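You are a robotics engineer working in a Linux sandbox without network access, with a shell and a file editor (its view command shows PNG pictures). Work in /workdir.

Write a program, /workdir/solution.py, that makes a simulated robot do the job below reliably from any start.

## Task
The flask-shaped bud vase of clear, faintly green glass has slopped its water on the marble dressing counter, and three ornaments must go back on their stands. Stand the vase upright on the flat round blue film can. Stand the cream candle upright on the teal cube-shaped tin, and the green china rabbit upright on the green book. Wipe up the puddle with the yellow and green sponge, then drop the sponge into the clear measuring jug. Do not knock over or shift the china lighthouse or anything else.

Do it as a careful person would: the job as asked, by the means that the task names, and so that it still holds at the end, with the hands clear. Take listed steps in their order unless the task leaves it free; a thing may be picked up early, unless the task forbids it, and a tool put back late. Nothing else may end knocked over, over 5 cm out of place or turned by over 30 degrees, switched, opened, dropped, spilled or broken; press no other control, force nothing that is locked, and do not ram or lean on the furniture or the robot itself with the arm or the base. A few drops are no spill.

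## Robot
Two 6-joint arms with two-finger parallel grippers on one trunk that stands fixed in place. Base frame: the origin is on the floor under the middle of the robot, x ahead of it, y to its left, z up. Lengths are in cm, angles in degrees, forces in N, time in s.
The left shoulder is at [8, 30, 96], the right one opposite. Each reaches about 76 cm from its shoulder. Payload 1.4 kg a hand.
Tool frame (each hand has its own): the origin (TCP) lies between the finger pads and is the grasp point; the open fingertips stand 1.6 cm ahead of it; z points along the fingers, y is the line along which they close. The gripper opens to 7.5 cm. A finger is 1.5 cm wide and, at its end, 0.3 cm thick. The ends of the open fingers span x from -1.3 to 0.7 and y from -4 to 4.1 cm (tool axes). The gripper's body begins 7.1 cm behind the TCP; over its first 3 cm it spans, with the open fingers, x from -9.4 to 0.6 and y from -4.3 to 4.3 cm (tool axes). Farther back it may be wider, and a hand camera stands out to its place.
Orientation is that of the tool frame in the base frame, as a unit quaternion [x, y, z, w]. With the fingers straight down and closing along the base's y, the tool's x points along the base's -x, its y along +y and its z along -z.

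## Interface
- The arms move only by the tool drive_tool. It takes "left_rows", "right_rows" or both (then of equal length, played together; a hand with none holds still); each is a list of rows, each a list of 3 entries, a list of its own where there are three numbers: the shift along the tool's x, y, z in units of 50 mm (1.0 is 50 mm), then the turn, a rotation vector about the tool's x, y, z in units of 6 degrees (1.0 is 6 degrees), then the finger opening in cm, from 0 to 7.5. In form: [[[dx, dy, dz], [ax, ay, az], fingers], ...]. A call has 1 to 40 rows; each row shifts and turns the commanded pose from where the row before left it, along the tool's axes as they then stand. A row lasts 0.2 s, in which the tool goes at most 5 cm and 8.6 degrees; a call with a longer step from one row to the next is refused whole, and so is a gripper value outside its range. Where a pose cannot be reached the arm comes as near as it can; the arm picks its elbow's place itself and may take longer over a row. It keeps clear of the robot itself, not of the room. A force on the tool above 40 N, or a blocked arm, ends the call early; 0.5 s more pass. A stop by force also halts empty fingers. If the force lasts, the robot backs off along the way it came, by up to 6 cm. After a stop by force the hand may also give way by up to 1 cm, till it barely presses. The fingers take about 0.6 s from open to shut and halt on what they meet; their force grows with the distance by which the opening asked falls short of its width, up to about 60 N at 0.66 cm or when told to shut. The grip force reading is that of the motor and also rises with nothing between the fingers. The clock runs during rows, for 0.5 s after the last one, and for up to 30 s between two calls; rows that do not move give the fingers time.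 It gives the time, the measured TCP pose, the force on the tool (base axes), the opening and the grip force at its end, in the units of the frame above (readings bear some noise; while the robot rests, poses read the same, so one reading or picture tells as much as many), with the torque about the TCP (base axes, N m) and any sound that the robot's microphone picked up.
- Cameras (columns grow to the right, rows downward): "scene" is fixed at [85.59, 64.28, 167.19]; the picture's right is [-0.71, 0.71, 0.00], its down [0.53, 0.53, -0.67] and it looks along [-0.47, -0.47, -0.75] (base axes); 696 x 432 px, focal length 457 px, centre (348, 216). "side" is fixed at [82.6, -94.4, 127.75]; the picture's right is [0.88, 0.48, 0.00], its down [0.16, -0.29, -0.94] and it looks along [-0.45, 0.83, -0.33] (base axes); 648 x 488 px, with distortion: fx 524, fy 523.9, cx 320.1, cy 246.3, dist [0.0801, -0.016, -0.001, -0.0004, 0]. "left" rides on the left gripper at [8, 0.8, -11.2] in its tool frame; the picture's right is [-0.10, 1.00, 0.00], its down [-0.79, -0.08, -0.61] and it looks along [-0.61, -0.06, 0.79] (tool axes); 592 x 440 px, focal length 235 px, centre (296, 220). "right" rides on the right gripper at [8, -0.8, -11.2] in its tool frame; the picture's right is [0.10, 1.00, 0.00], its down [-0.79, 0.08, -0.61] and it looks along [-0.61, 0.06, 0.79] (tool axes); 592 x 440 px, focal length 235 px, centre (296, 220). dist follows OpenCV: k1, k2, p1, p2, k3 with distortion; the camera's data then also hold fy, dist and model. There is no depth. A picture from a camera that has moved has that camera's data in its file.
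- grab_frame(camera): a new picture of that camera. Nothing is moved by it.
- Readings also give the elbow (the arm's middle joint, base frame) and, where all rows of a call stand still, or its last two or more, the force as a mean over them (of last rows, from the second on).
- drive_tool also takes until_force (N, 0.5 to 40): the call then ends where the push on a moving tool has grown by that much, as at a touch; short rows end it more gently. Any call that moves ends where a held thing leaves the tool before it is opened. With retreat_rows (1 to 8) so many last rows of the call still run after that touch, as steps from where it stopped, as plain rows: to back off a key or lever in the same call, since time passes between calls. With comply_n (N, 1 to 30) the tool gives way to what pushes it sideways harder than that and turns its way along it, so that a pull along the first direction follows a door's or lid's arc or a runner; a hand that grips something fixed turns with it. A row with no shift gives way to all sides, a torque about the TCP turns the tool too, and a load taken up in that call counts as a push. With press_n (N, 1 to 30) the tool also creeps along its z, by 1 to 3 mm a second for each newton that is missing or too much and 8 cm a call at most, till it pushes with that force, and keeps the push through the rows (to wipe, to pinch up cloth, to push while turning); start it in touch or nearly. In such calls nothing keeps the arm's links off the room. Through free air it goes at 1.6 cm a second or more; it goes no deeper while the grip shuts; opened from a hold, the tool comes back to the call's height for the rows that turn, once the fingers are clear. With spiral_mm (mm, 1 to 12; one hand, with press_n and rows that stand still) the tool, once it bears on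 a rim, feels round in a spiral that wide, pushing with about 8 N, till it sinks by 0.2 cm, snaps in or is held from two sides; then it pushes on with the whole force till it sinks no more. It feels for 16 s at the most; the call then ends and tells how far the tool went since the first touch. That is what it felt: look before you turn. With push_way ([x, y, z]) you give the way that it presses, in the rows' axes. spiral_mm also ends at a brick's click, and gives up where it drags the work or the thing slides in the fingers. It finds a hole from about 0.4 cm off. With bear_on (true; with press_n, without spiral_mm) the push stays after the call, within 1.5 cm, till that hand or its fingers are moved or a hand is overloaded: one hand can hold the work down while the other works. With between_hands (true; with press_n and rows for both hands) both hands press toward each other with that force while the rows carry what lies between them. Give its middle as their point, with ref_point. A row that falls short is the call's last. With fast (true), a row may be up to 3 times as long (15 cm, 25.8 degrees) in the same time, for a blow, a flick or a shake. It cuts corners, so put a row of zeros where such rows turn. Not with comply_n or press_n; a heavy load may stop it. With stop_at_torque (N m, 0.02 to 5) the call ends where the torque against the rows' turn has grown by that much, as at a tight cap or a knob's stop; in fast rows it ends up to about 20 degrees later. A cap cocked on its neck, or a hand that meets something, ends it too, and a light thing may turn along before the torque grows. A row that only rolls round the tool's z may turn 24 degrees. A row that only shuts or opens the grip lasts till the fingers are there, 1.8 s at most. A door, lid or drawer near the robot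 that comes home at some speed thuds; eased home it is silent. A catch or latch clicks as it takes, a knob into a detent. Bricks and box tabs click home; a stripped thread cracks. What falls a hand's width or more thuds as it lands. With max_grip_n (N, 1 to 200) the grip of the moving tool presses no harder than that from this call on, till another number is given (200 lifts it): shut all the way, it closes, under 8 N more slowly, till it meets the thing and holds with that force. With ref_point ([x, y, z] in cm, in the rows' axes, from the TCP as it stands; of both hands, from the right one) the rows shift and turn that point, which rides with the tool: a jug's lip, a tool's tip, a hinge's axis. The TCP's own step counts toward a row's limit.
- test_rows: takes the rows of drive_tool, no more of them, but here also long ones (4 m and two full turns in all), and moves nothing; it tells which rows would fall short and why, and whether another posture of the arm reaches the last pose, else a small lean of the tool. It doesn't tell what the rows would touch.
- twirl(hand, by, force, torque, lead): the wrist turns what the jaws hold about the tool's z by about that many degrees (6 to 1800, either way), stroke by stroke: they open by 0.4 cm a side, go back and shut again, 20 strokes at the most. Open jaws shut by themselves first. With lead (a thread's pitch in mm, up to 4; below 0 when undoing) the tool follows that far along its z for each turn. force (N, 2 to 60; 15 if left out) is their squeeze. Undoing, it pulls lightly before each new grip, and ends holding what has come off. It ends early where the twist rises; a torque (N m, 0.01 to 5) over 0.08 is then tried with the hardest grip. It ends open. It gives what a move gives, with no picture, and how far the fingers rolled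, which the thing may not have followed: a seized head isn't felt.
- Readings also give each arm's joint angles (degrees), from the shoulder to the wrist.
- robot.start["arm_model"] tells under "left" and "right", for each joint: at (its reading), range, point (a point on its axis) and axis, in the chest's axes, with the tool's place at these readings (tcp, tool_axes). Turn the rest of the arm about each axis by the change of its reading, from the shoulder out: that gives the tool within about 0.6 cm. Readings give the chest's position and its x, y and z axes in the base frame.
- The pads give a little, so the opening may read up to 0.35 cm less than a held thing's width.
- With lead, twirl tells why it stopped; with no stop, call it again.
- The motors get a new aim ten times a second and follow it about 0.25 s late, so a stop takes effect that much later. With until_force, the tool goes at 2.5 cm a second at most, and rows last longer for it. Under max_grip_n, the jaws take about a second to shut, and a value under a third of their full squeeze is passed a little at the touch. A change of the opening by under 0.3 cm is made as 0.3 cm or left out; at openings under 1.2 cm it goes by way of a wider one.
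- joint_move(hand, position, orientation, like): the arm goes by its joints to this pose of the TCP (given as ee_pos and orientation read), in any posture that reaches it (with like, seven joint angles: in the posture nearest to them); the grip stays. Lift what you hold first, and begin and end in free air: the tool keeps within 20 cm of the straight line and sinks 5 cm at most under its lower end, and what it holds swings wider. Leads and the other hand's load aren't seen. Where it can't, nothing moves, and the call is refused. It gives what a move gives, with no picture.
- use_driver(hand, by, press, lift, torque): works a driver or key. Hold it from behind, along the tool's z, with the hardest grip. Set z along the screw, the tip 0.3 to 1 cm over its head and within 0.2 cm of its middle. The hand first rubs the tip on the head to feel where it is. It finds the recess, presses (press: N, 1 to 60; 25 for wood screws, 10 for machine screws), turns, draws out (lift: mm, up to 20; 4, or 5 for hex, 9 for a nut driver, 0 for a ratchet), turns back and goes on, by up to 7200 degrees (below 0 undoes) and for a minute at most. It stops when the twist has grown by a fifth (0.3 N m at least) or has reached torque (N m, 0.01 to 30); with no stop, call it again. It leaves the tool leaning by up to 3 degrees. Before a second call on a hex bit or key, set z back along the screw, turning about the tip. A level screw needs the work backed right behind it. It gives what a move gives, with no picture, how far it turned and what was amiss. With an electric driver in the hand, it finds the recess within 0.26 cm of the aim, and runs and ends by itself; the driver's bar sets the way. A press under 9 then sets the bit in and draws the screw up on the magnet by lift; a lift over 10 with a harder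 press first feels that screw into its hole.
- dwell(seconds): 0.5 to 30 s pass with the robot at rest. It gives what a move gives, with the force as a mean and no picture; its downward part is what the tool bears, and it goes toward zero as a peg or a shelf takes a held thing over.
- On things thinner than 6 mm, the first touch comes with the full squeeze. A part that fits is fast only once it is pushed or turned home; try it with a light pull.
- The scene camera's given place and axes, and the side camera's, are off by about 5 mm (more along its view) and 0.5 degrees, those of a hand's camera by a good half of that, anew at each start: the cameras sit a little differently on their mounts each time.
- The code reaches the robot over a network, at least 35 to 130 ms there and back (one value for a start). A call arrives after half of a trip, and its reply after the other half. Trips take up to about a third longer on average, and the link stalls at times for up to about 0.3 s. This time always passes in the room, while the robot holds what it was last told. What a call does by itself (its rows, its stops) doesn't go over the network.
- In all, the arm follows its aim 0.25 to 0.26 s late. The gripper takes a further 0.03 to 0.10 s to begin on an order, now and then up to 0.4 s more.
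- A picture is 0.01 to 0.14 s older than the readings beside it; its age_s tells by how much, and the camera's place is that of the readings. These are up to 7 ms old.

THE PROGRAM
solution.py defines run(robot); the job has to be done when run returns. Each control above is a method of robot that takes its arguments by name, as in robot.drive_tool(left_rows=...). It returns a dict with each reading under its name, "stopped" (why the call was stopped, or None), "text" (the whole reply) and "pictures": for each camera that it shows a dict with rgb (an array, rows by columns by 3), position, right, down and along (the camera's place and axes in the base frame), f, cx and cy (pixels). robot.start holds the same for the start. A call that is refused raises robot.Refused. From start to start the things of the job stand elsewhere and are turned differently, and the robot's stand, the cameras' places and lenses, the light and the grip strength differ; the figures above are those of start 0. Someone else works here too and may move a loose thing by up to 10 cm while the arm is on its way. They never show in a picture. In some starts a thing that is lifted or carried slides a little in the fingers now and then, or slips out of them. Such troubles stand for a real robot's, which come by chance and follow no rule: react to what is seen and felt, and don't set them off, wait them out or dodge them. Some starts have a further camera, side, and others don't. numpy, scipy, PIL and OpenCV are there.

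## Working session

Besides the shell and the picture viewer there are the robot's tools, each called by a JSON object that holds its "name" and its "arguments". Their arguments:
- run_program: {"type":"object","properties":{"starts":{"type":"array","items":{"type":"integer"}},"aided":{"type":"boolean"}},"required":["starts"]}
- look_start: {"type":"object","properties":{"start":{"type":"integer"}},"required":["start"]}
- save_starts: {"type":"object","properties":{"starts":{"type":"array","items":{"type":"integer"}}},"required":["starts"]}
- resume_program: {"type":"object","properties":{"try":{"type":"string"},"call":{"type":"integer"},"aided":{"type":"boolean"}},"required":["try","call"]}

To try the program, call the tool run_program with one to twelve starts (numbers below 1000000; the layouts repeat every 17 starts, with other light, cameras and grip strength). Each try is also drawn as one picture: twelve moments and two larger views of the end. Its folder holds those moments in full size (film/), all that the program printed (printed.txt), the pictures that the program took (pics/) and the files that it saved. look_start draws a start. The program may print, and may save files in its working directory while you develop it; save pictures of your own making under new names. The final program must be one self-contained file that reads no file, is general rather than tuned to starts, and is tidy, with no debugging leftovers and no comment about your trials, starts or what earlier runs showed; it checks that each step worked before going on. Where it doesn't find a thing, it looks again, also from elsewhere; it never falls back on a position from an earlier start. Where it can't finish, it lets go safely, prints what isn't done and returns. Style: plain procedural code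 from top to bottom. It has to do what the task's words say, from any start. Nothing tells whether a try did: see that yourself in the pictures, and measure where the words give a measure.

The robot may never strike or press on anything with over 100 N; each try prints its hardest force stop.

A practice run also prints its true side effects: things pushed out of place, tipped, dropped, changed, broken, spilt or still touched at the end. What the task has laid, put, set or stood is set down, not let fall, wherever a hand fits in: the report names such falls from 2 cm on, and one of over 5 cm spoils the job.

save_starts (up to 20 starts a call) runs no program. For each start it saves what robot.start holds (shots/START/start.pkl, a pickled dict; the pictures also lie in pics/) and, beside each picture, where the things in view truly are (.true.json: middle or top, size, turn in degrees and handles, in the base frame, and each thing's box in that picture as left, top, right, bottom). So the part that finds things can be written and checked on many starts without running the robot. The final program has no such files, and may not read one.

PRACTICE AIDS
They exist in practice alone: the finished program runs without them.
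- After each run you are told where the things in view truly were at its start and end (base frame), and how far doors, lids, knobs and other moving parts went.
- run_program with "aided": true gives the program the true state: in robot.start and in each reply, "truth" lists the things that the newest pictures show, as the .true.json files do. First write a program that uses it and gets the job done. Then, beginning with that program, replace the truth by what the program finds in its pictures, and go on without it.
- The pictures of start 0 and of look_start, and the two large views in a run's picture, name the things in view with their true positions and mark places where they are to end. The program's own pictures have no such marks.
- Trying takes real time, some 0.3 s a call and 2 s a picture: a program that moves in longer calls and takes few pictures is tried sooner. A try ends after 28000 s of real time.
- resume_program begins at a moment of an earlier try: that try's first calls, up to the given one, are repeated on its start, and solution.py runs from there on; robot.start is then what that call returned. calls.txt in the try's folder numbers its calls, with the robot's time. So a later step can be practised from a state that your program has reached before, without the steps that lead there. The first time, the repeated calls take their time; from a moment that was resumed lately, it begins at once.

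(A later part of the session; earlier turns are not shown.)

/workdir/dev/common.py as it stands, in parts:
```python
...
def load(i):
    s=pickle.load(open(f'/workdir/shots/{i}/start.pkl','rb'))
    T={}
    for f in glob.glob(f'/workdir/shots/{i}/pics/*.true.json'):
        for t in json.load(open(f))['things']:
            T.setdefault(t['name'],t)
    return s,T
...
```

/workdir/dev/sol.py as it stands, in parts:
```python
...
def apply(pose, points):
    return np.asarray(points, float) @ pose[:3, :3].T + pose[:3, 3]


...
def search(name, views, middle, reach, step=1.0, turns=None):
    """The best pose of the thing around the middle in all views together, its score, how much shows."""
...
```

{"name": "run_program", "arguments": {"starts": [100005,260015,270016,180008,310019,130003,480035,170007,230012,420029,350023,320020], "aided": true}}

```text
start 100005: the program ran to its end; ended at 492 s after 351 calls; force stops 0; side effects: none; picture: runs/016_start100005/film.png
truly, at the start (base frame, cm): green glass bud vase middle [62.0, 5.4, 87.5], turned 93.0 degrees; film can middle [65.0, 17.0, 82.0], turned 0.0 degrees; pillar candle middle [54.6, -2.9, 86.0], turned 168.0 degrees; tea tin middle [63.0, -23.3, 85.0], turned 158.0 degrees; china rabbit middle [48.7, -21.5, 86.0], turned 84.0 degrees; book middle [57.8, -50.1, 82.3], turned -24.0 degrees; sponge middle [50.4, 25.2, 82.7]; measuring jug middle [54.5, 50.9, 88.3], turned 90.0 degrees; china lighthouse middle [63.4, -10.6, 87.3], turned 81.0 degrees; photo scanner scan key middle [75.0, -21.0, 86.4], slid to -0.0 (shut 0.0, open 0.4); mounted photo middle [75.5, -36.0, 81.1], turned -93.0 degrees; penlight battery middle [77.0, 29.8, 82.1], turned 0.0 degrees; penlight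 battery middle [77.0, 33.8, 82.1], turned 0.0 degrees; battery tray middle [77.0, 36.0, 81.6], turned -90.0 degrees; penlight battery middle [77.0, 37.8, 82.1], turned 0.0 degrees; penny coin middle [58.0, 64.0, 81.5], turned -78.0 degrees
truly, at the end (base frame, cm): green glass bud vase middle [65.7, 17.0, 89.4], turned 87.0 degrees; film can middle [65.0, 17.0, 82.0], turned 0.0 degrees; pillar candle middle [63.5, -23.8, 94.0], turned 168.0 degrees; tea tin middle [63.0, -23.3, 85.0], turned 158.0 degrees; china rabbit middle [56.9, -51.0, 88.5], turned 74.0 degrees; book middle [57.8, -50.1, 82.3], turned -24.0 degrees; sponge middle [54.7, 49.6, 85.9]; measuring jug middle [54.5, 50.9, 88.3], turned 90.0 degrees; china lighthouse middle [63.4, -10.6, 87.3], turned 81.0 degrees
truly, parts that move: photo scanner scan key slides from 0 (shut) to 4 (open) mm: -0 at the start, -0 to -0 on the way, -0 at the end; keepsakes top drawer slides from 0 (shut) to 360 (open) mm: 0 at the start, 0 to 0 on the way, 0 at the end; photo scanner lamp carriage slides from 0 (shut) to 230 (open) mm: 0 at the start, 0 to 0 on the way, 0 at the end; moisture meter power key slides from 0 (shut) to 4 (open) mm: -0 at the start, -0 to -0 on the way, -0 at the end; photo scanner lid turns from 0 (shut) to 100 (open) degrees: -0 at the start, -0 to -0 on the way, -0 at the end; hair dryer switch turns from 0 (shut) to 100 (open) degrees: 0 at the start, 0 to 0 on the way, 0 at the end; packing top drawer slides from 0 (shut) to 360 (open) mm: 0 at the start, 0 to 0 on the way, 0 at the end; battery tester probe key slides from 0 (shut) to 6 (open) mm: -0 at the start, -0 to -0 on the way, -0 at the end
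[24]    DROPPED vase [66.6 15.8 90. ]
[154]    FAIL slid vase
[187]    DROPPED vase [68.7 14.8 82.7]
All done.
calls 352 cpu 89 sim 489.9

start 260015: the program ran to its end; ended at 366 s after 225 calls; force stops 0; side effects: candle tipped; candle was dropped, not set down; picture: runs/016_start260015/film.png
truly, at the start (base frame, cm): green glass bud vase middle [55.5, -2.7, 87.5], turned 150.0 degrees; film can middle [55.0, 12.0, 82.0], turned 0.0 degrees; pillar candle middle [44.4, -14.3, 86.0], turned -180.0 degrees; tea tin middle [53.9, -28.8, 85.0], turned -175.0 degrees; china rabbit middle [38.6, -26.2, 86.0], turned -32.0 degrees; book middle [46.7, -47.0, 82.3], turned 122.0 degrees; sponge middle [40.9, 20.4, 82.7]; measuring jug middle [50.8, 41.3, 88.3], turned 162.0 degrees; china lighthouse middle [53.1, -18.7, 87.3], turned 111.0 degrees; penny coin middle [48.0, 59.0, 81.5], turned -78.0 degrees; photo scanner scan key middle [65.0, -26.0, 86.4], slid to -0.0 (shut 0.0, open 0.4); penlight battery middle [67.0, 28.8, 82.1], turned 0.0 degrees; mounted photo middle [65.5, -41.0, 81.1], turned -93.0 degrees; penlight battery middle [67.0, 32.8, 82.1], turned 0.0 degrees; battery tray middle [67.0, 31.0, 81.6], turned -90.0 degrees; nickel coin middle [52.6, 59.2, 81.5], turned 8.0 degrees
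truly, at the end (base frame, cm): green glass bud vase middle [54.3, 13.3, 89.4], turned 151.0 degrees; film can middle [55.0, 12.0, 82.0], turned 0.0 degrees; pillar candle middle [44.4, -19.1, 83.6], turned 28.0 degrees; tea tin middle [53.9, -28.8, 85.0], turned -175.0 degrees; china rabbit middle [46.5, -47.6, 88.5], turned -63.0 degrees; book middle [46.7, -47.0, 82.3], turned 122.0 degrees; sponge middle [52.1, 40.4, 86.2]; measuring jug middle [50.8, 41.3, 88.3], turned 162.0 degrees; china lighthouse middle [53.1, -18.7, 87.3], turned 111.0 degrees; penny coin middle [48.0, 59.0, 81.5], turned -78.0 degrees; photo scanner scan key middle [65.0, -26.0, 86.4], slid to -0.0 (shut 0.0, open 0.4)
truly, parts that move: photo scanner scan key slides from 0 (shut) to 4 (open) mm: -0 at the start, -0 to -0 on the way, -0 at the end; photo scanner lamp carriage slides from 0 (shut) to 230 (open) mm: 0 at the start, 0 to 0 on the way, 0 at the end; keepsakes top drawer slides from 0 (shut) to 360 (open) mm: 0 at the start, 0 to 0 on the way, 0 at the end; photo scanner lid turns from 0 (shut) to 100 (open) degrees: -0 at the start, -0 to -0 on the way, -0 at the end; moisture meter power key slides from 0 (shut) to 4 (open) mm: -0 at the start, -0 to -0 on the way, -0 at the end; packing top drawer slides from 0 (shut) to 360 (open) mm: 0 at the start, 0 to 0 on the way, 0 at the end
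[10]    FAIL close_in vase
[69]    DROPPED candle [ 51.8 -26.5  94.6]
[76]    FAIL close_in candle
Not done: the candle is not seen on the tin
calls 226 cpu 80 sim 364.4

start 270016: the program ran to its end; ended at 341 s after 254 calls; force stops 0; side effects: none; picture: runs/016_start270016/film.png
truly, at the start (base frame, cm): green glass bud vase middle [54.3, -1.0, 87.5], turned 16.0 degrees; film can middle [59.3, 19.7, 82.0], turned 95.0 degrees; pillar candle middle [43.6, -2.5, 86.0], turned 167.0 degrees; tea tin middle [59.5, -23.2, 85.0], turned 95.0 degrees; china rabbit middle [43.7, -16.6, 86.0], turned 126.0 degrees; book middle [52.7, -40.0, 82.3], turned -51.0 degrees; sponge middle [42.6, 21.3, 82.7]; measuring jug middle [57.2, 50.2, 88.3], turned 3.0 degrees; china lighthouse middle [57.7, -11.3, 87.3], turned -173.0 degrees; photo scanner scan key middle [70.0, -21.0, 86.4], slid to -0.0 (shut 0.0, open 0.4); mounted photo middle [70.5, -36.0, 81.1], turned -93.0 degrees; penlight battery middle [72.0, 29.8, 82.1], turned 0.0 degrees; penlight battery middle [72.0, 33.8, 82.1], turned 0.0 degrees; battery tray middle [72.0, 36.0, 81.6], turned -90.0 degrees; penlight battery middle [72.0, 37.8, 82.1], turned 0.0 degrees; penlight battery middle [72.0, 41.8, 82.1], turned 0.0 degrees
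truly, at the end (base frame, cm): green glass bud vase middle [59.6, 21.3, 89.4], turned 25.0 degrees; film can middle [59.3, 19.7, 82.0], turned 95.0 degrees; pillar candle middle [60.4, -23.1, 94.0], turned 164.0 degrees; tea tin middle [59.5, -23.2, 85.0], turned 95.0 degrees; china rabbit middle [53.4, -39.9, 88.5], turned 116.0 degrees; book middle [52.7, -40.0, 82.3], turned -51.0 degrees; sponge middle [56.2, 51.0, 86.2]; measuring jug middle [57.2, 50.2, 88.3], turned 3.0 degrees; china lighthouse middle [57.7, -11.3, 87.3], turned -173.0 degrees
truly, parts that move: photo scanner scan key slides from 0 (shut) to 4 (open) mm: -0 at the start, -0 to -0 on the way, -0 at the end; keepsakes top drawer slides from 0 (shut) to 360 (open) mm: 0 at the start, 0 to 0 on the way, 0 at the end; photo scanner lamp carriage slides from 0 (shut) to 230 (open) mm: 0 at the start, 0 to 0 on the way, 0 at the end; photo scanner lid turns from 0 (shut) to 100 (open) degrees: -0 at the start, -0 to -0 on the way, -0 at the end; hair dryer switch turns from 0 (shut) to 100 (open) degrees: 0 at the start, 0 to 0 on the way, 0 at the end; keepsakes second drawer slides from 0 (shut) to 360 (open) mm: 0 at the start, 0 to 0 on the way, 0 at the end; moisture meter power key slides from 0 (shut) to 4 (open) mm: -0 at the start, -0 to -0 on the way, -0 at the end; packing top drawer slides from 0 (shut) to 360 (open) mm: 0 at the start, 0 to 0 on the way, 0 at the end
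[57]    FAIL close_in vase
[170]    FAIL slid sponge
Not done: the counter is not seen dry
calls 255 cpu 58 sim 339.3

start 180008: the program ran to its end; ended at 217 s after 173 calls; force stops 0; side effects: none; picture: runs/016_start180008/film.png
truly, at the start (base frame, cm): green glass bud vase middle [47.2, 3.1, 87.5], turned -52.0 degrees; film can middle [60.0, 22.0, 82.0], turned 0.0 degrees; pillar candle middle [42.1, -11.9, 86.0], turned 178.0 degrees; tea tin middle [59.6, -15.7, 85.0], turned -76.0 degrees; china rabbit middle [46.2, -19.1, 86.0], turned 88.0 degrees; book middle [52.2, -42.1, 82.3], turned -88.0 degrees; sponge middle [48.2, 28.7, 82.7]; measuring jug middle [48.3, 56.1, 88.3], turned 169.0 degrees; china lighthouse middle [61.3, 1.3, 87.3], turned -165.0 degrees; mounted photo middle [70.5, -31.0, 81.1], turned -93.0 degrees; photo scanner scan key middle [70.0, -16.0, 86.4], slid to -0.0 (shut 0.0, open 0.4); penlight battery middle [72.0, 34.8, 82.1], turned 0.0 degrees; certificate card middle [71.0, 20.0, 81.2], turned -86.0 degrees; certificate card middle [71.0, 20.0, 81.1], turned -90.0 degrees; penlight battery middle [72.0, 38.8, 82.1], turned 0.0 degrees; battery tray middle [72.0, 41.0, 81.6], turned -90.0 degrees
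truly, at the end (base frame, cm): green glass bud vase middle [59.6, 22.0, 89.4], turned -52.0 degrees; film can middle [60.0, 22.0, 82.0], turned 0.0 degrees; pillar candle middle [60.6, -15.5, 94.0], turned -153.0 degrees; tea tin middle [59.6, -15.7, 85.0], turned -76.0 degrees; china rabbit middle [51.5, -42.9, 88.5], turned 88.0 degrees; book middle [52.2, -42.1, 82.3], turned -88.0 degrees; sponge middle [50.0, 57.0, 86.2]; measuring jug middle [48.3, 56.0, 88.3], turned 169.0 degrees; china lighthouse middle [61.3, 1.3, 87.3], turned -165.0 degrees
truly, parts that move: photo scanner scan key slides from 0 (shut) to 4 (open) mm: -0 at the start, -0 to -0 on the way, -0 at the end; keepsakes top drawer slides from 0 (shut) to 360 (open) mm: 0 at the start, 0 to 0 on the way, 0 at the end; photo scanner lamp carriage slides from 0 (shut) to 230 (open) mm: 0 at the start, 0 to 0 on the way, 0 at the end; photo scanner lid turns from 0 (shut) to 100 (open) degrees: -0 at the start, -0 to -0 on the way, -0 at the end; packing top drawer slides from 0 (shut) to 360 (open) mm: 0 at the start, 0 to 0 on the way, 0 at the end
All done.
calls 174 cpu 45 sim 215.7

start 310019: the program ran to its end; ended at 219 s after 172 calls; force stops 0; side effects: none; picture: runs/016_start310019/film.png
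truly, at the start (base frame, cm): green glass bud vase middle [54.4, -12.8, 87.5], turned 109.0 degrees; film can middle [53.9, 9.9, 82.0], turned 178.0 degrees; pillar candle middle [40.9, -9.8, 86.0], turned -97.0 degrees; tea tin middle [52.9, -30.4, 85.0], turned 170.0 degrees; china rabbit middle [40.2, -26.8, 86.0], turned -159.0 degrees; book middle [48.4, -49.6, 82.3], turned 48.0 degrees; sponge middle [41.6, 24.3, 82.7]; measuring jug middle [42.2, 48.4, 88.3], turned 144.0 degrees; china lighthouse middle [56.2, -3.2, 87.3], turned 168.0 degrees; penlight battery middle [67.0, 29.8, 82.1], turned 0.0 degrees; penlight battery middle [67.0, 33.8, 82.1], turned 0.0 degrees; battery tray middle [67.0, 36.0, 81.6], turned -90.0 degrees; penlight battery middle [67.0, 37.8, 82.1], turned 0.0 degrees; penlight battery middle [67.0, 41.8, 82.1], turned 0.0 degrees; certificate card middle [66.0, 15.0, 81.2], turned -86.0 degrees; certificate card middle [66.0, 15.0, 81.1], turned -90.0 degrees
truly, at the end (base frame, cm): green glass bud vase middle [54.4, 10.2, 89.4], turned 116.0 degrees; film can middle [53.9, 9.9, 82.0], turned 177.0 degrees; pillar candle middle [53.7, -30.6, 94.0], turned -98.0 degrees; tea tin middle [52.9, -30.4, 85.0], turned 170.0 degrees; china rabbit middle [47.9, -49.3, 88.5], turned -159.0 degrees; book middle [48.4, -49.6, 82.3], turned 48.0 degrees; sponge middle [43.5, 47.8, 86.2]; measuring jug middle [42.2, 48.4, 88.3], turned 144.0 degrees; china lighthouse middle [56.2, -3.2, 87.3], turned 168.0 degrees
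truly, parts that move: photo scanner scan key slides from 0 (shut) to 4 (open) mm: -0 at the start, -0 to -0 on the way, -0 at the end; photo scanner lamp carriage slides from 0 (shut) to 230 (open) mm: 0 at the start, 0 to 0 on the way, 0 at the end; keepsakes top drawer slides from 0 (shut) to 360 (open) mm: 0 at the start, 0 to 0 on the way, 0 at the end; photo scanner lid turns from 0 (shut) to 100 (open) degrees: -0 at the start, -0 to -0 on the way, -0 at the end; hair dryer switch turns from 0 (shut) to 100 (open) degrees: 0 at the start, 0 to 0 on the way, 0 at the end; packing top drawer slides from 0 (shut) to 360 (open) mm: 0 at the start, 0 to 0 on the way, 0 at the end; moisture meter power key slides from 0 (shut) to 4 (open) mm: -0 at the start, -0 to -0 on the way, -0 at the end
All done.
calls 173 cpu 42 sim 218.0

start 130003: the program ran to its end; ended at 240 s after 186 calls; force stops 0; side effects: none; picture: runs/016_start130003/film.png
truly, at the start (base frame, cm): green glass bud vase middle [55.6, 0.4, 87.5], turned -51.0 degrees; film can middle [58.5, 21.2, 82.0], turned -175.0 degrees; pillar candle middle [43.1, -5.9, 86.0], turned -29.0 degrees; tea tin middle [61.0, -23.0, 85.0], turned 0.0 degrees; china rabbit middle [50.1, -23.1, 86.0], turned 81.0 degrees; book middle [51.0, -46.9, 82.3], turned -82.0 degrees; sponge middle [44.8, 30.5, 82.7]; measuring jug middle [53.9, 48.2, 88.3], turned -152.0 degrees; china lighthouse middle [54.2, -10.5, 87.3], turned -1.0 degrees; photo scanner scan key middle [70.0, -21.0, 86.4], slid to -0.0 (shut 0.0, open 0.4); mounted photo middle [70.5, -36.0, 81.1], turned -93.0 degrees; penlight battery middle [72.0, 29.8, 82.1], turned 0.0 degrees; penlight battery middle [72.0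, 33.8, 82.1], turned 0.0 degrees; battery tray middle [72.0, 36.0, 81.6], turned -90.0 degrees; penlight battery middle [72.0, 37.8, 82.1], turned 0.0 degrees; penlight battery middle [72.0, 41.8, 82.1], turned 0.0 degrees
truly, at the end (base frame, cm): green glass bud vase middle [59.4, 21.1, 89.4], turned -54.0 degrees; film can middle [58.5, 21.2, 82.0], turned -175.0 degrees; pillar candle middle [62.1, -23.2, 94.0], turned -30.0 degrees; tea tin middle [61.0, -23.0, 85.0], turned 0.0 degrees; china rabbit middle [50.1, -47.5, 88.5], turned 81.0 degrees; book middle [51.0, -46.9, 82.3], turned -82.0 degrees; sponge middle [55.7, 48.9, 86.0]; measuring jug middle [53.9, 48.2, 88.3], turned -152.0 degrees; china lighthouse middle [54.2, -10.5, 87.3], turned -1.0 degrees
truly, parts that move: photo scanner scan key slides from 0 (shut) to 4 (open) mm: -0 at the start, -0 to -0 on the way, -0 at the end; keepsakes top drawer slides from 0 (shut) to 360 (open) mm: 0 at the start, 0 to 0 on the way, 0 at the end; photo scanner lamp carriage slides from 0 (shut) to 230 (open) mm: 0 at the start, 0 to 0 on the way, 0 at the end; photo scanner lid turns from 0 (shut) to 100 (open) degrees: -0 at the start, -0 to -0 on the way, -0 at the end; hair dryer switch turns from 0 (shut) to 100 (open) degrees: 0 at the start, 0 to 0 on the way, 0 at the end; packing top drawer slides from 0 (shut) to 360 (open) mm: 0 at the start, 0 to 0 on the way, 0 at the end
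[10]    FAIL close_in vase
All done.
calls 187 cpu 52 sim 239.6

start 480035: the program ran to its end; ended at 236 s after 170 calls; force stops 0; side effects: none; picture: runs/016_start480035/film.png
truly, at the start (base frame, cm): green glass bud vase middle [46.8, -3.2, 87.5], turned 150.0 degrees; film can middle [60.0, 17.0, 82.0], turned 0.0 degrees; pillar candle middle [41.6, -14.2, 86.0], turned 8.0 degrees; tea tin middle [60.8, -20.3, 85.0], turned 82.0 degrees; china rabbit middle [49.9, -21.6, 86.0], turned -101.0 degrees; book middle [51.0, -50.7, 82.3], turned -73.0 degrees; sponge middle [46.2, 31.1, 82.7]; measuring jug middle [48.4, 48.5, 88.3], turned 75.0 degrees; china lighthouse middle [57.7, -7.2, 87.3], turned -90.0 degrees; photo scanner scan key middle [70.0, -21.0, 86.4], slid to -0.0 (shut 0.0, open 0.4); mounted photo middle [70.5, -36.0, 81.1], turned -93.0 degrees; penlight battery middle [72.0, 29.8, 82.1], turned 0.0 degrees; penlight battery middle [72.0, 33.8, 82.1], turned 0.0 degrees; battery tray middle [72.0, 36.0, 81.6], turned -90.0 degrees; penlight battery middle [72.0, 37.8, 82.1], turned 0.0 degrees; penlight battery middle [72.0, 41.8, 82.1], turned 0.0 degrees
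truly, at the end (base frame, cm): green glass bud vase middle [59.8, 17.7, 89.4], turned 149.0 degrees; film can middle [60.0, 17.0, 82.0], turned 0.0 degrees; pillar candle middle [61.3, -20.2, 94.0], turned 8.0 degrees; tea tin middle [60.8, -20.3, 85.0], turned 83.0 degrees; china rabbit middle [50.2, -50.7, 88.5], turned -101.0 degrees; book middle [51.0, -50.7, 82.3], turned -73.0 degrees; sponge middle [48.8, 47.3, 86.3]; measuring jug middle [48.4, 48.5, 88.3], turned 75.0 degrees; china lighthouse middle [57.7, -7.2, 87.3], turned -90.0 degrees
truly, parts that move: photo scanner scan key slides from 0 (shut) to 4 (open) mm: -0 at the start, -0 to -0 on the way, -0 at the end; keepsakes top drawer slides from 0 (shut) to 360 (open) mm: 0 at the start, 0 to 0 on the way, 0 at the end; photo scanner lamp carriage slides from 0 (shut) to 230 (open) mm: 0 at the start, 0 to 0 on the way, 0 at the end; photo scanner lid turns from 0 (shut) to 100 (open) degrees: -0 at the start, -0 to -0 on the way, -0 at the end; hair dryer switch turns from 0 (shut) to 100 (open) degrees: 0 at the start, 0 to 0 on the way, 0 at the end; moisture meter power key slides from 0 (shut) to 4 (open) mm: -0 at the start, -0 to -0 on the way, -0 at the end; packing top drawer slides from 0 (shut) to 360 (open) mm: 0 at the start, 0 to 0 on the way, 0 at the end
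All done.
calls 171 cpu 45 sim 234.7

start 170007: the program ran to its end; ended at 337 s after 262 calls; force stops 0; side effects: none; picture: runs/016_start170007/film.png
truly, at the start (base frame, cm): green glass bud vase middle [54.4, -12.8, 87.5], turned 109.0 degrees; film can middle [53.9, 9.9, 82.0], turned 178.0 degrees; pillar candle middle [40.9, -9.8, 86.0], turned -97.0 degrees; tea tin middle [52.9, -30.4, 85.0], turned 170.0 degrees; china rabbit middle [40.2, -26.8, 86.0], turned -159.0 degrees; book middle [48.4, -49.6, 82.3], turned 48.0 degrees; sponge middle [41.6, 24.3, 82.7]; measuring jug middle [42.2, 48.4, 88.3], turned 144.0 degrees; china lighthouse middle [56.2, -3.2, 87.3], turned 168.0 degrees; penlight battery middle [67.0, 29.8, 82.1], turned 0.0 degrees; penlight battery middle [67.0, 33.8, 82.1], turned 0.0 degrees; battery tray middle [67.0, 36.0, 81.6], turned -90.0 degrees; penlight battery middle [67.0, 37.8, 82.1], turned 0.0 degrees; penlight battery middle [67.0, 41.8, 82.1], turned 0.0 degrees; certificate card middle [66.0, 15.0, 81.2], turned -86.0 degrees; certificate card middle [66.0, 15.0, 81.1], turned -90.0 degrees
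truly, at the end (base frame, cm): green glass bud vase middle [54.0, 10.6, 89.4], turned 119.0 degrees; film can middle [53.9, 9.9, 82.0], turned 178.0 degrees; pillar candle middle [53.2, -30.7, 94.0], turned -105.0 degrees; tea tin middle [52.9, -30.4, 85.0], turned 170.0 degrees; china rabbit middle [48.0, -49.3, 88.5], turned -159.0 degrees; book middle [48.4, -49.6, 82.3], turned 48.0 degrees; sponge middle [44.7, 46.8, 86.2]; measuring jug middle [42.2, 48.4, 88.3], turned 144.0 degrees; china lighthouse middle [56.2, -3.2, 87.3], turned 168.0 degrees
truly, parts that move: photo scanner scan key slides from 0 (shut) to 4 (open) mm: -0 at the start, -0 to -0 on the way, -0 at the end; keepsakes top drawer slides from 0 (shut) to 360 (open) mm: 0 at the start, 0 to 0 on the way, 0 at the end; photo scanner lid turns from 0 (shut) to 100 (open) degrees: -0 at the start, -0 to -0 on the way, -0 at the end; hair dryer switch turns from 0 (shut) to 100 (open) degrees: 0 at the start, 0 to 0 on the way, 0 at the end; photo scanner lamp carriage slides from 0 (shut) to 230 (open) mm: 0 at the start, 0 to 0 on the way, 0 at the end; packing top drawer slides from 0 (shut) to 360 (open) mm: 0 at the start, 0 to 0 on the way, 0 at the end; moisture meter power key slides from 0 (shut) to 4 (open) mm: -0 at the start, -0 to -0 on the way, -0 at the end
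[44]    FAIL close_in candle
[93]    FAIL close_in rabbit
[102]    FAIL close_in rabbit
[113]    FAIL close_in rabbit
[128]    FAIL close_in rabbit
[141]    FAIL close_in rabbit
[151]    FAIL close_in rabbit
[165]    FAIL close_in rabbit
All done.
calls 263 cpu 72 sim 335.6

start 230012: the program ran to its end; ended at 225 s after 181 calls; force stops 0; side effects: none; picture: runs/016_start230012/film.png
truly, at the start (base frame, cm): green glass bud vase middle [50.5, -9.3, 87.5], turned 105.0 degrees; film can middle [65.0, 12.0, 82.0], turned 0.0 degrees; pillar candle middle [48.7, -21.7, 86.0], turned -167.0 degrees; tea tin middle [60.6, -28.0, 85.0], turned 149.0 degrees; china rabbit middle [46.6, -30.7, 86.0], turned -160.0 degrees; book middle [52.6, -55.3, 82.3], turned 151.0 degrees; sponge middle [53.3, 25.1, 82.7]; measuring jug middle [55.3, 44.1, 88.3], turned -9.0 degrees; china lighthouse middle [60.5, -6.2, 87.3], turned -174.0 degrees; penny coin middle [58.0, 59.0, 81.5], turned -78.0 degrees; photo scanner scan key middle [75.0, -26.0, 86.4], slid to -0.0 (shut 0.0, open 0.4); penlight battery middle [77.0, 28.8, 82.1], turned 0.0 degrees; penlight battery middle [77.0, 32.8, 82.1], turned 0.0 degrees; nickel coin middle [62.6, 59.2, 81.5], turned 8.0 degrees; battery tray middle [77.0, 31.0, 81.6], turned -90.0 degrees; penlight battery middle [77.0, 24.8, 82.1], turned 0.0 degrees
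truly, at the end (base frame, cm): green glass bud vase middle [65.3, 11.9, 89.4], turned 105.0 degrees; film can middle [65.0, 12.0, 82.0], turned 0.0 degrees; pillar candle middle [61.5, -28.1, 94.0], turned -126.0 degrees; tea tin middle [60.6, -28.0, 85.0], turned 149.0 degrees; china rabbit middle [52.1, -54.7, 88.5], turned -160.0 degrees; book middle [52.6, -55.3, 82.3], turned 151.0 degrees; sponge middle [54.1, 44.3, 85.9]; measuring jug middle [55.4, 44.1, 88.3], turned -9.0 degrees; china lighthouse middle [60.5, -6.2, 87.3], turned -174.0 degrees
truly, parts that move: photo scanner scan key slides from 0 (shut) to 4 (open) mm: -0 at the start, -0 to -0 on the way, -0 at the end; keepsakes top drawer slides from 0 (shut) to 360 (open) mm: 0 at the start, 0 to 0 on the way, 0 at the end; photo scanner lamp carriage slides from 0 (shut) to 230 (open) mm: 0 at the start, 0 to 0 on the way, 0 at the end; photo scanner lid turns from 0 (shut) to 100 (open) degrees: -0 at the start, -0 to -0 on the way, -0 at the end; packing top drawer slides from 0 (shut) to 360 (open) mm: 0 at the start, 0 to 0 on the way, 0 at the end; moisture meter power key slides from 0 (shut) to 4 (open) mm: -0 at the start, -0 to -0 on the way, -0 at the end
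All done.
calls 182 cpu 44 sim 223.8

start 420029: the program ran to its end; ended at 260 s after 204 calls; force stops 0; side effects: none; picture: runs/016_start420029/film.png
truly, at the start (base frame, cm): green glass bud vase middle [65.2, -11.5, 87.5], turned 173.0 degrees; film can middle [65.0, 17.0, 82.0], turned 0.0 degrees; pillar candle middle [52.5, -4.1, 86.0], turned -54.0 degrees; tea tin middle [66.0, -23.0, 85.0], turned 0.0 degrees; china rabbit middle [56.0, -19.9, 86.0], turned 175.0 degrees; book middle [57.6, -42.4, 82.3], turned 23.0 degrees; sponge middle [50.0, 21.0, 82.7]; measuring jug middle [53.3, 38.5, 88.3], turned -110.0 degrees; china lighthouse middle [67.5, -0.2, 87.3], turned 92.0 degrees; photo scanner scan key middle [75.0, -21.0, 86.4], slid to -0.0 (shut 0.0, open 0.4); mounted photo middle [75.5, -36.0, 81.1], turned -93.0 degrees; mounted photo middle [75.0, -52.0, 81.1], turned -87.0 degrees; keepsakes top drawer middle [64.8, -2.5, 66.6], slid to 0.0 (shut 0.0, open 36.0); moisture meter power key middle [56.8, -70.2, 84.2], slid to -0.0 (shut 0.0, open 0.4); moisture meter middle [58.0, -70.0, 82.4], turned -82.0 degrees; penny coin middle [58.0, 64.0, 81.5], turned -78.0 degrees
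truly, at the end (base frame, cm): green glass bud vase middle [65.6, 17.3, 89.4], turned -136.0 degrees; film can middle [65.0, 17.0, 82.0], turned 0.0 degrees; pillar candle middle [66.5, -23.1, 94.0], turned -54.0 degrees; tea tin middle [66.0, -23.0, 85.0], turned 0.0 degrees; china rabbit middle [57.9, -42.6, 88.5], turned 174.0 degrees; book middle [57.6, -42.4, 82.3], turned 23.0 degrees; sponge middle [55.5, 40.1, 86.2]; measuring jug middle [53.3, 38.5, 88.3], turned -110.0 degrees; china lighthouse middle [67.5, -0.2, 87.3], turned 92.0 degrees
truly, parts that move: photo scanner scan key slides from 0 (shut) to 4 (open) mm: -0 at the start, -0 to -0 on the way, -0 at the end; keepsakes top drawer slides from 0 (shut) to 360 (open) mm: 0 at the start, 0 to 0 on the way, 0 at the end; moisture meter power key slides from 0 (shut) to 4 (open) mm: -0 at the start, -0 to -0 on the way, -0 at the end; photo scanner lid turns from 0 (shut) to 100 (open) degrees: -0 at the start, -0 to -0 on the way, -0 at the end; hair dryer switch turns from 0 (shut) to 100 (open) degrees: 0 at the start, 0 to 0 on the way, 0 at the end; photo scanner lamp carriage slides from 0 (shut) to 230 (open) mm: 0 at the start, 0 to 0 on the way, 0 at the end; packing top drawer slides from 0 (shut) to 360 (open) mm: 0 at the start, 0 to 0 on the way, 0 at the end
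All done.
calls 205 cpu 51 sim 258.6

start 350023: the program ran to its end; ended at 313 s after 244 calls; force stops 0; side effects: none; picture: runs/016_start350023/film.png
truly, at the start (base frame, cm): green glass bud vase middle [65.2, -11.5, 87.5], turned 173.0 degrees; film can middle [65.0, 17.0, 82.0], turned 0.0 degrees; pillar candle middle [52.5, -4.1, 86.0], turned -54.0 degrees; tea tin middle [66.0, -23.0, 85.0], turned 0.0 degrees; china rabbit middle [56.0, -19.9, 86.0], turned 175.0 degrees; book middle [57.6, -42.4, 82.3], turned 23.0 degrees; sponge middle [50.0, 21.0, 82.7]; measuring jug middle [53.3, 38.5, 88.3], turned -110.0 degrees; china lighthouse middle [67.5, -0.2, 87.3], turned 92.0 degrees; photo scanner scan key middle [75.0, -21.0, 86.4], slid to -0.0 (shut 0.0, open 0.4); mounted photo middle [75.5, -36.0, 81.1], turned -93.0 degrees; mounted photo middle [75.0, -52.0, 81.1], turned -87.0 degrees; keepsakes top drawer middle [64.8, -2.5, 66.6], slid to 0.0 (shut 0.0, open 36.0); penny coin middle [58.0, 64.0, 81.5], turned -78.0 degrees; moisture meter middle [58.0, -70.0, 82.4], turned -82.0 degrees
truly, at the end (base frame, cm): green glass bud vase middle [65.1, 17.4, 89.4], turned -158.0 degrees; film can middle [65.0, 17.0, 82.0], turned 0.0 degrees; pillar candle middle [66.9, -23.2, 94.0], turned -54.0 degrees; tea tin middle [66.0, -23.0, 85.0], turned 0.0 degrees; china rabbit middle [57.2, -42.5, 88.5], turned -136.0 degrees; book middle [57.6, -42.4, 82.3], turned 23.0 degrees; sponge middle [54.1, 40.2, 86.0]; measuring jug middle [53.3, 38.5, 88.3], turned -110.0 degrees; china lighthouse middle [67.5, -0.2, 87.3], turned 92.0 degrees
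truly, parts that move: photo scanner scan key slides from 0 (shut) to 4 (open) mm: -0 at the start, -0 to -0 on the way, -0 at the end; keepsakes top drawer slides from 0 (shut) to 360 (open) mm: 0 at the start, 0 to 0 on the way, 0 at the end; photo scanner lamp carriage slides from 0 (shut) to 230 (open) mm: 0 at the start, 0 to 0 on the way, 0 at the end; photo scanner lid turns from 0 (shut) to 100 (open) degrees: -0 at the start, -0 to -0 on the way, -0 at the end; hair dryer switch turns from 0 (shut) to 100 (open) degrees: 0 at the start, 0 to 0 on the way, 0 at the end; packing top drawer slides from 0 (shut) to 360 (open) mm: 0 at the start, 0 to 0 on the way, 0 at the end; moisture meter power key slides from 0 (shut) to 4 (open) mm: -0 at the start, -0 to -0 on the way, -0 at the end
[132]    DROPPED rabbit [ 55.8 -30.4  85.7]
[147]    FAIL close_in rabbit
All done.
calls 245 cpu 63 sim 311.8

start 320020: the program ran to its end; ended at 363 s after 218 calls; force stops 0; side effects: figurine tipped; picture: runs/016_start320020/film.png
truly, at the start (base frame, cm): green glass bud vase middle [47.2, 3.1, 87.5], turned -52.0 degrees; film can middle [60.0, 22.0, 82.0], turned 0.0 degrees; pillar candle middle [42.1, -11.9, 86.0], turned 178.0 degrees; tea tin middle [59.6, -15.7, 85.0], turned -76.0 degrees; china rabbit middle [46.2, -19.1, 86.0], turned 88.0 degrees; book middle [52.2, -42.1, 82.3], turned -88.0 degrees; sponge middle [48.2, 28.7, 82.7]; measuring jug middle [48.3, 56.1, 88.3], turned 169.0 degrees; china lighthouse middle [61.3, 1.3, 87.3], turned -165.0 degrees; mounted photo middle [70.5, -31.0, 81.1], turned -93.0 degrees; photo scanner scan key middle [70.0, -16.0, 86.4], slid to -0.0 (shut 0.0, open 0.4); penlight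 battery middle [72.0, 34.8, 82.1], turned 0.0 degrees; certificate card middle [71.0, 20.0, 81.2], turned -86.0 degrees; certificate card middle [71.0, 20.0, 81.1], turned -90.0 degrees; penlight battery middle [72.0, 38.8, 82.1], turned 0.0 degrees; battery tray middle [72.0, 41.0, 81.6], turned -90.0 degrees
truly, at the end (base frame, cm): green glass bud vase middle [60.1, 22.6, 89.4], turned -52.0 degrees; film can middle [60.0, 22.0, 82.0], turned 0.0 degrees; pillar candle middle [60.5, -15.6, 94.0], turned -142.0 degrees; tea tin middle [59.6, -15.7, 85.0], turned -76.0 degrees; china rabbit middle [56.4, -26.9, 82.8], turned 94.0 degrees; book middle [52.2, -42.1, 82.3], turned -88.0 degrees; sponge middle [50.2, 54.9, 86.3]; measuring jug middle [48.3, 56.1, 88.3], turned 169.0 degrees; china lighthouse middle [61.3, 1.3, 87.3], turned -165.0 degrees
truly, parts that move: photo scanner scan key slides from 0 (shut) to 4 (open) mm: -0 at the start, -0 to -0 on the way, -0 at the end; keepsakes top drawer slides from 0 (shut) to 360 (open) mm: 0 at the start, 0 to 0 on the way, 0 at the end; photo scanner lamp carriage slides from 0 (shut) to 230 (open) mm: 0 at the start, 0 to 0 on the way, 0 at the end; photo scanner lid turns from 0 (shut) to 100 (open) degrees: -0 at the start, -0 to -0 on the way, -0 at the end; packing top drawer slides from 0 (shut) to 360 (open) mm: 0 at the start, 0 to 0 on the way, 0 at the end; moisture meter power key slides from 0 (shut) to 4 (open) mm: -0 at the start, -0 to -0 on the way, -0 at the end; keepsakes second drawer slides from 0 (shut) to 360 (open) mm: 0 at the start, 0 to 0 on the way, 0 at the end
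[101]    DROPPED rabbit [ 48.8 -30.4  85.6]
Not done: the rabbit is not seen on the book
calls 219 cpu 90 sim 361.0
```

```bash
cd /workdir/dev; sed -n 1,400p ../runs/016_start260015/notes.txt | awk -F'[][]' '$2>=40 && $2<=84' | cut -c1-260; cat events.py | head -30
```

```text
[40]    eased [55.28 12.27 91.47] w 3.35 g 22.6 F [1.8, -0.9, 0.5] true [54.3, 12.9, 89.5] tilt 1 foot [82.9, 96.1]
[44]   look lesc  book:1.0[,0.1,-0.9,-0.1] can:0.9 tin:0.9 spon:0.9 rabb:0.5 vase:0.8 cand:0.8 ligh:0.7 jug:1.0 | [-0.4 -0.  -0.2] [ 0.2 -2.   2.6]
[45]    way left [ 26.3  31.9 106.3] worst 0.5
[48]    unchanged rabbit 0.41/1.33
[48]   look lesc  book:1.0[,0.2,-1.,-0.1] can:0.9 tin:0.9 spon:1.0 rabb:0.4 vase:1.0 cand:0.9 ligh:0.7 jug:0.8 | [-0.6  0.5  0. ] [ 0.9 -2.1  2.5]
[48] PLAN candle right cost 0.0 heading -0 tilt 28 
[48]    way right [ 39.4 -14.6  96.5] worst 0.0
[51]    unchanged rabbit 0.40/1.72
[51]    unchanged vase 0.64/1.04
[51]   look risc  book:1.0 can:0.9 tin:0.9 spon:0.9 rabb:0.4 vase:0.6 cand:0.8 ligh:0.8 jug:1.0 | [ 0.4 -1.3  0.2] [ 1.2  1.9 -1.8]
[56]   look ri  book:0.8 can:0.9 tin:0.9 rabb:0.6 vase:0.7 cand:0.5 ligh:0.8 | [ 0.4 -1.2  0.3] [ 0.9  1.8 -2. ]
[59]   look ri  can:1.0 tin:0.9 rabb:0.6 vase:0.7 cand:-0.3 ligh:0.6 | [ 0.3 -1.3  0.4] [ 0.8  1.8 -2.1]
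[61]    follow candle was 0.55/1.88 new 0.42 [0.3 0.  0. ]
[61]   look risc  book:1.0 can:0.9 tin:0.9 spon:0.9 rabb:0.7 vase:0.7 cand:0.5 ligh:0.8 jug:1.0 | [ 0.4 -1.2  0.4] [ 0.8  1.8 -2. ]
[63]   look ri  can:0.9 tin:0.8 vase:0.6 cand:0.6 | [ 0.3 -1.2  0.4] [ 0.9  1.8 -1.9]
[63]    before grip [ 44.13 -14.88  87.21] w 7.49 g 0.1 F [-1.1, 0.0, 3.4] 
[64]    gripped [ 44.12 -14.88  87.12] w 5.15 g 21.8 F [1.0, 0.2, 3.0] 
[66]    lifted [ 43.85 -14.96  90.37] w 5.15 g 21.4 F [-3.0, -1.2, -5.4] true [44.1, -14.3, 89.2] tilt 1 foot [84.1, 94.2]
[68]   look risc  book:1.0[,0.2,-0.9,-0.,] can:0.9 tin:0.9 spon:0.9 vase:0.7 cand:0.7[,0.2,-0.7,-0.2] ligh:0.8 jug:1.0 | [ 0.4 -1.1  0.4] [ 0.9  2.  -1.7] lean 1
[68]    slid 0.1
[68]    way right [ 53.7 -29.5  99.3] worst 1.5
[69]    stopped: stopped in row 14 (right hand): the held thing left the tool; the commanded pose is now the measured one
[69]    DROPPED candle [ 51.8 -26.5  94.6]
[69]    over [ 51.14 -26.63 100.79] w 1.6 g 0.1 F [1.8, 0.3, 0.5] 
[70]    way right [ 26.  -33.1 105.5] worst 0.5
[73]    unchanged vase 0.66/1.02
[73]    follow candle was 0.03/1.20 new 0.34 [-0.5 56.   0. ]
[73]   look risc  book:0.9[,0.2,-0.9,-0.,] can:0.8 tin:0.9 spon:0.9 rabb:0.5 vase:0.6 cand:0.4[,3.1,54.4,2.4] ligh:0.7 jug:0.7 | [ 0.3 -0.6 -0.3] [-1.   2.8 -0.4]
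[73] PLAN candle left cost 4.7 heading 40 tilt 42 [40.48310896 -8.         81.        ]
[73]    way left [41.8 30.6 95. ] worst 0.0
[76]    unchanged rabbit 0.32/1.00
[76]    follow candle was -0.41/1.00 new 0.24 [ -3.3 -51.    0. ]
[76]   look lesc  book:1.0[,0.2,-0.9,-0.,] can:0.8 tin:0.9 spon:0.9 rabb:0.3 vase:0.8 cand:-0.4[,3.,54.4,2.4] ligh:0.8 jug:0.8 NO-candle | [0.2 0.  0.3] [ 2.6 -1.   0.3]
[76]    abort: moved [-0.1  0.  -0. ] swung 0
[76]    FAIL close_in candle
[76]    way left [ 25.9  32.  105.7] worst 0.5
[79]    unchanged rabbit 0.34/1.52
[79]    follow candle was -0.53/0.98 new 0.13 [-0.8  7.9 -0. ]
[79]   look lesc  book:1.0[,0.2,-0.9,-0.,] can:0.9 tin:0.8 spon:1.0 rabb:0.3 vase:1.0 cand:-0.5[,2.9,54.5,2.4] ligh:0.7 jug:0.9 NO-candle | [-0.4  0.5  0. ] [ 0.9 -2.   2.2]
[79]    way left [ 26.8  30.5 111.2] worst 1.3
[80]    way right [ 26.1 -30.7 111.2] worst 1.3
[84]    unchanged rabbit 0.46/2.00
[84]    follow candle was -0.38/1.26 new 0.06 [-0.8  7.9 -0. ]
[84]   look lerisc  book:0.9[,0.2,-0.9,-0.1] can:0.8 tin:0.9 spon:0.9 rabb:0.5 vase:0.7 cand:-0.4[,2.9,54.5,2.4] ligh:0.7 jug:0.8 NO-candle | [-0.3  0.4  0.1] [ 1.5 -2.   1.8]
[84]    way left [ 26.4  32.3 106. ] worst 0.5
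"""events.py RUN..: true moves of things outside the fingers, and slips."""
import sys, pickle, numpy as np
KEY=dict(zip(['green glass bud vase','film can','pillar candle','tea tin','china rabbit','book','sponge','measuring jug','china lighthouse'],['vase','can','candle','tin','rabbit','book','sponge','jug','lighthouse']))
for run in sys.argv[1:]:
    log=pickle.load(open(f'/workdir/runs/{run}/log.pkl','rb')); last={}; rd={}; print(run)
    for k,(n,a,r) in enumerate(log):
        if not isinstance(r,dict): continue
        rd.update(r)
        if r.get('stopped'): print('  ',k,r['stopped'][:70])
        for t in r.get('truth') or []:
            nm=KEY.get(t['name'])
            if not nm: continue
            c=np.array(t['centre']); d=min((np.linalg.norm(c-rd[h+'_ee_pos']),rd[h+'_width']) for h in('left','right'))
            held=d[0]<6 and 1.5<d[1]<6.5
            if nm in last and not held and (np.linalg.norm(c-last[nm][0])>.6 or abs(t.get('tilt',0)-last[nm][3])>8):
                print('  ',k,nm,'was held' if last[nm][1] else 'MOVED',last[nm][0],'(call %d)'%last[nm][2],'->',c,'tilt',t.get('tilt'),'yaw',last[nm][4],t.get('yaw'),'hand at %.0f'%d[0])
            last[nm]=(c,held,k,t.get('tilt',0),t.get('yaw'))
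```

```bash
cd /workdir/dev; python events.py 016_start260015 016_start320020 016_start100005 016_start350023 2>&1 | cut -c1-220 | head -60
```

```text
016_start260015
   8 vase MOVED [55.5 -2.7 87.5] (call 7) -> [51.2 -0.4 87.5] tilt 0 yaw 150.0 150.0 hand at 10
   9 vase MOVED [51.2 -0.4 87.5] (call 8) -> [50.6 -0.1 87.6] tilt 0 yaw 150.0 150.0 hand at 10
   69 stopped in row 14 (right hand): the held thing left the tool; the comm
   69 candle was held [ 44.1 -14.3  89.2] (call 68) -> [ 44.4 -19.1  83.6] tilt 90 yaw -179.0 28.0 hand at 20
   218 sponge was held [52.1 40.5 98.9] (call 217) -> [52.1 40.4 86.2] tilt None yaw None None hand at 11
016_start320020
   101 stopped in row 7 (right hand): the held thing left the tool; the comma
   101 rabbit was held [ 45.8 -19.3  88.3] (call 100) -> [ 56.4 -26.9  82.8] tilt 102 yaw 88.0 94.0 hand at 11
   211 sponge was held [ 48.5  57.1 100. ] (call 210) -> [50.2 54.9 86.3] tilt None yaw None None hand at 12
016_start100005
   24 stopped in row 12 (left hand): the held thing left the tool; the comma
   24 vase was held [61.7  5.5 90.5] (call 23) -> [64.4 16.  89.4] tilt 0 yaw 90.0 64.0 hand at 10
   163 vase was held [66.5 15.4 89.7] (call 162) -> [67.6 15.3 89.4] tilt 0 yaw 78.0 76.0 hand at 1
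   187 stopped in row 4 (left hand): the held thing left the tool; the comman
   244 vase was held [62.5 17.8 90. ] (call 243) -> [62.3 17.8 89.4] tilt 0 yaw 83.0 86.0 hand at 4
   344 sponge was held [54.5 49.5 97.5] (call 343) -> [54.7 49.6 85.9] tilt None yaw None None hand at 12
016_start350023
   38 vase was held [59.2  3.6 87.8] (call 37) -> [59.9  3.9 87.5] tilt 0 yaw -169.0 -169.0 hand at 3
   132 stopped in row 6 (right hand): the held thing left the tool; the comma
   237 sponge was held [53.7 40.  98.7] (call 236) -> [54.1 40.2 86. ] tilt None yaw None None hand at 12
```

```bash
cd /workdir/dev; cat > slips.py <<'E'
"""slips.py: every call that ended with a lost thing: path heights, where the thing landed"""
import glob,pickle,numpy as np,re
from scipy.spatial.transform import Rotation as R
np.set_printoptions(suppress=True,precision=1,linewidth=200)
KEY={'green glass bud vase':'vase','pillar candle':'candle','china rabbit':'rabbit','sponge':'sponge'}
for d in sorted(glob.glob('/workdir/runs/*/log.pkl')):
    if int(d.split('/')[-2][:3])<8: continue
    log=pickle.load(open(d,'rb')); rd={}; T={}
    for k,(n,a,r) in enumerate(log):
        if not isinstance(r,dict): continue
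        s=r.get('stopped') or ''
        if 'left the tool' in s:
            h='left' if 'left hand' in s else 'right'; row=int(re.search(r'row (\d+)',s)[1])
            p=np.array(rd[h+'_ee_pos']); Q=R.from_quat(rd[h+'_orientation']); P=[]
            name=min((x for x in T if x in KEY),key=lambda x:np.linalg.norm(T[x]['centre']-p))
            p0=p.copy()
            for sh,tu,_ in a[h+'_rows']:
                p=p+Q.apply(np.array(sh)*5); Q=Q*R.from_rotvec(np.radians(np.array(tu)*6)); P.append(p-p0)
            after=None
            for n2,a2,r2 in log[k:k+8]:
                for t in (r2.get('truth') or []):
                    if t['name']==name and after is None: after=t
            print(d.split('/')[-2],k,KEY[name],'row',row,'/',len(P),'before',T[name]['centre'],'foot',T[name].get('foot_top_z',[0])[0],'cmd at row',P[row-1],'hand moved',np.array(r[h+'_ee_pos'])-p0,'landed',None if after is None else (np.array(after['centre'])-T[name]['centre'],after.get('tilt')))
        rd.update(r)
        for t in r.get('truth') or []: T[t['name']]=t
E
python slips.py
```

```text
009_start0 118 rabbit row 6 / 16 before [40.9, -31.0, 88.4] foot 83.3 cmd at row [ 0.2 -1.3  1.3] hand moved [ 0.6 -1.1  1.8] landed (array([ 0.8,  0.2, -2.3]), 0)
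010_start37 110 rabbit row 8 / 16 before [44.1, -31.4, 88.3] foot 83.2 cmd at row [  3.4 -11.2   2. ] hand moved [  3.8 -10.9   3.2] landed (array([ 1.1, -5.8, -2.3]), 0)
010_start48 103 rabbit row 2 / 2 before [49.2, -23.0, 88.0] foot 82.8 cmd at row [0.7 0.  1.4] hand moved [0.8 0.1 1.8] landed (array([ 0.8,  0.2, -2. ]), 0)
011_start61 127 rabbit row 4 / 4 before [55.8, -20.1, 86.0] foot 81.0 cmd at row [0.  0.  3.5] hand moved [-0.4 -0.2  1.9] landed (array([-0.7,  0.1,  0. ]), 0)
012_start67 69 candle row 5 / 12 before [44.3, -24.3, 89.4] foot 84.4 cmd at row [4.6 1.2 2.8] hand moved [4.1 0.7 3.3] landed (array([ 1.7,  0.7, -3.4]), 0)
013_start800009 90 rabbit row 4 / 4 before [49.9, -21.5, 86.0] foot 81.0 cmd at row [0.  0.  3.5] hand moved [-0.1  0.1  2.6] landed (array([-0.5, -0.2,  0. ]), 0)
016_start100005 24 vase row 12 / 12 before [61.7, 5.5, 90.5] foot 83.9 cmd at row [ 3.1 11.7  3. ] hand moved [ 3.3 11.2  6. ] landed (array([ 2.7, 10.5, -1.1]), 0)
016_start100005 187 vase row 4 / 4 before [67.9, 15.4, 89.4] foot 82.9 cmd at row [0.  0.  3.5] hand moved [-0.6  0.1  1.6] landed (array([-1.1,  0.2,  0.1]), 1)
016_start260015 69 candle row 14 / 16 before [44.1, -14.3, 89.2] foot 84.2 cmd at row [  7.8 -12.7   8.7] hand moved [  7.3 -11.8  10.5] landed (array([ 0.3, -4.8, -5.6]), 90)
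016_start320020 101 rabbit row 7 / 12 before [45.8, -19.3, 88.3] foot 83.2 cmd at row [  2.6 -13.2   2.6] hand moved [  2.5 -11.2   2.6] landed (array([10.6, -7.6, -5.5]), 102)
016_start350023 132 rabbit row 6 / 16 before [55.7, -20.0, 88.0] foot 82.9 cmd at row [-1.  -8.7  3.3] hand moved [-0.7 -8.3  3.5] landed (array([-1.5, -3.8, -2. ]), 0)
```

```bash
cd /workdir/dev; cat rp2.py | head -20; python rp2.py a 016_start320020:100:ri 016_start320020:105:risc 016_start260015:84:lerisc
```

```text
"""rp2.py OUT RUN:call[:cams] ..  overlays (with the robot mask in blue) for several runs"""
import sys
from replay import *
from multiprocessing import Pool
def one(a):
    run,k,*c=a.split(':'); k=int(k); ims=[]
    def hook(m,kk,views):
        if kk==k:
            for v in views:
                if c and v['camera'][:2] not in c[0]: continue
                im=overlay(m,v); e=cv2.Canny(v['robot']*255,50,100)>0; im[e]=(0,120,255)
                cv2.putText(im,a,(4,16),0,.5,(255,255,0)); ims.append(im[:432,:592])
    play(run,k,hook); return ims
if __name__=='__main__':
    with Pool(2) as p: ims=sum(p.map(one,sys.argv[2:],1),[])
    C.save(sys.argv[1],C.grid(ims,2))
```

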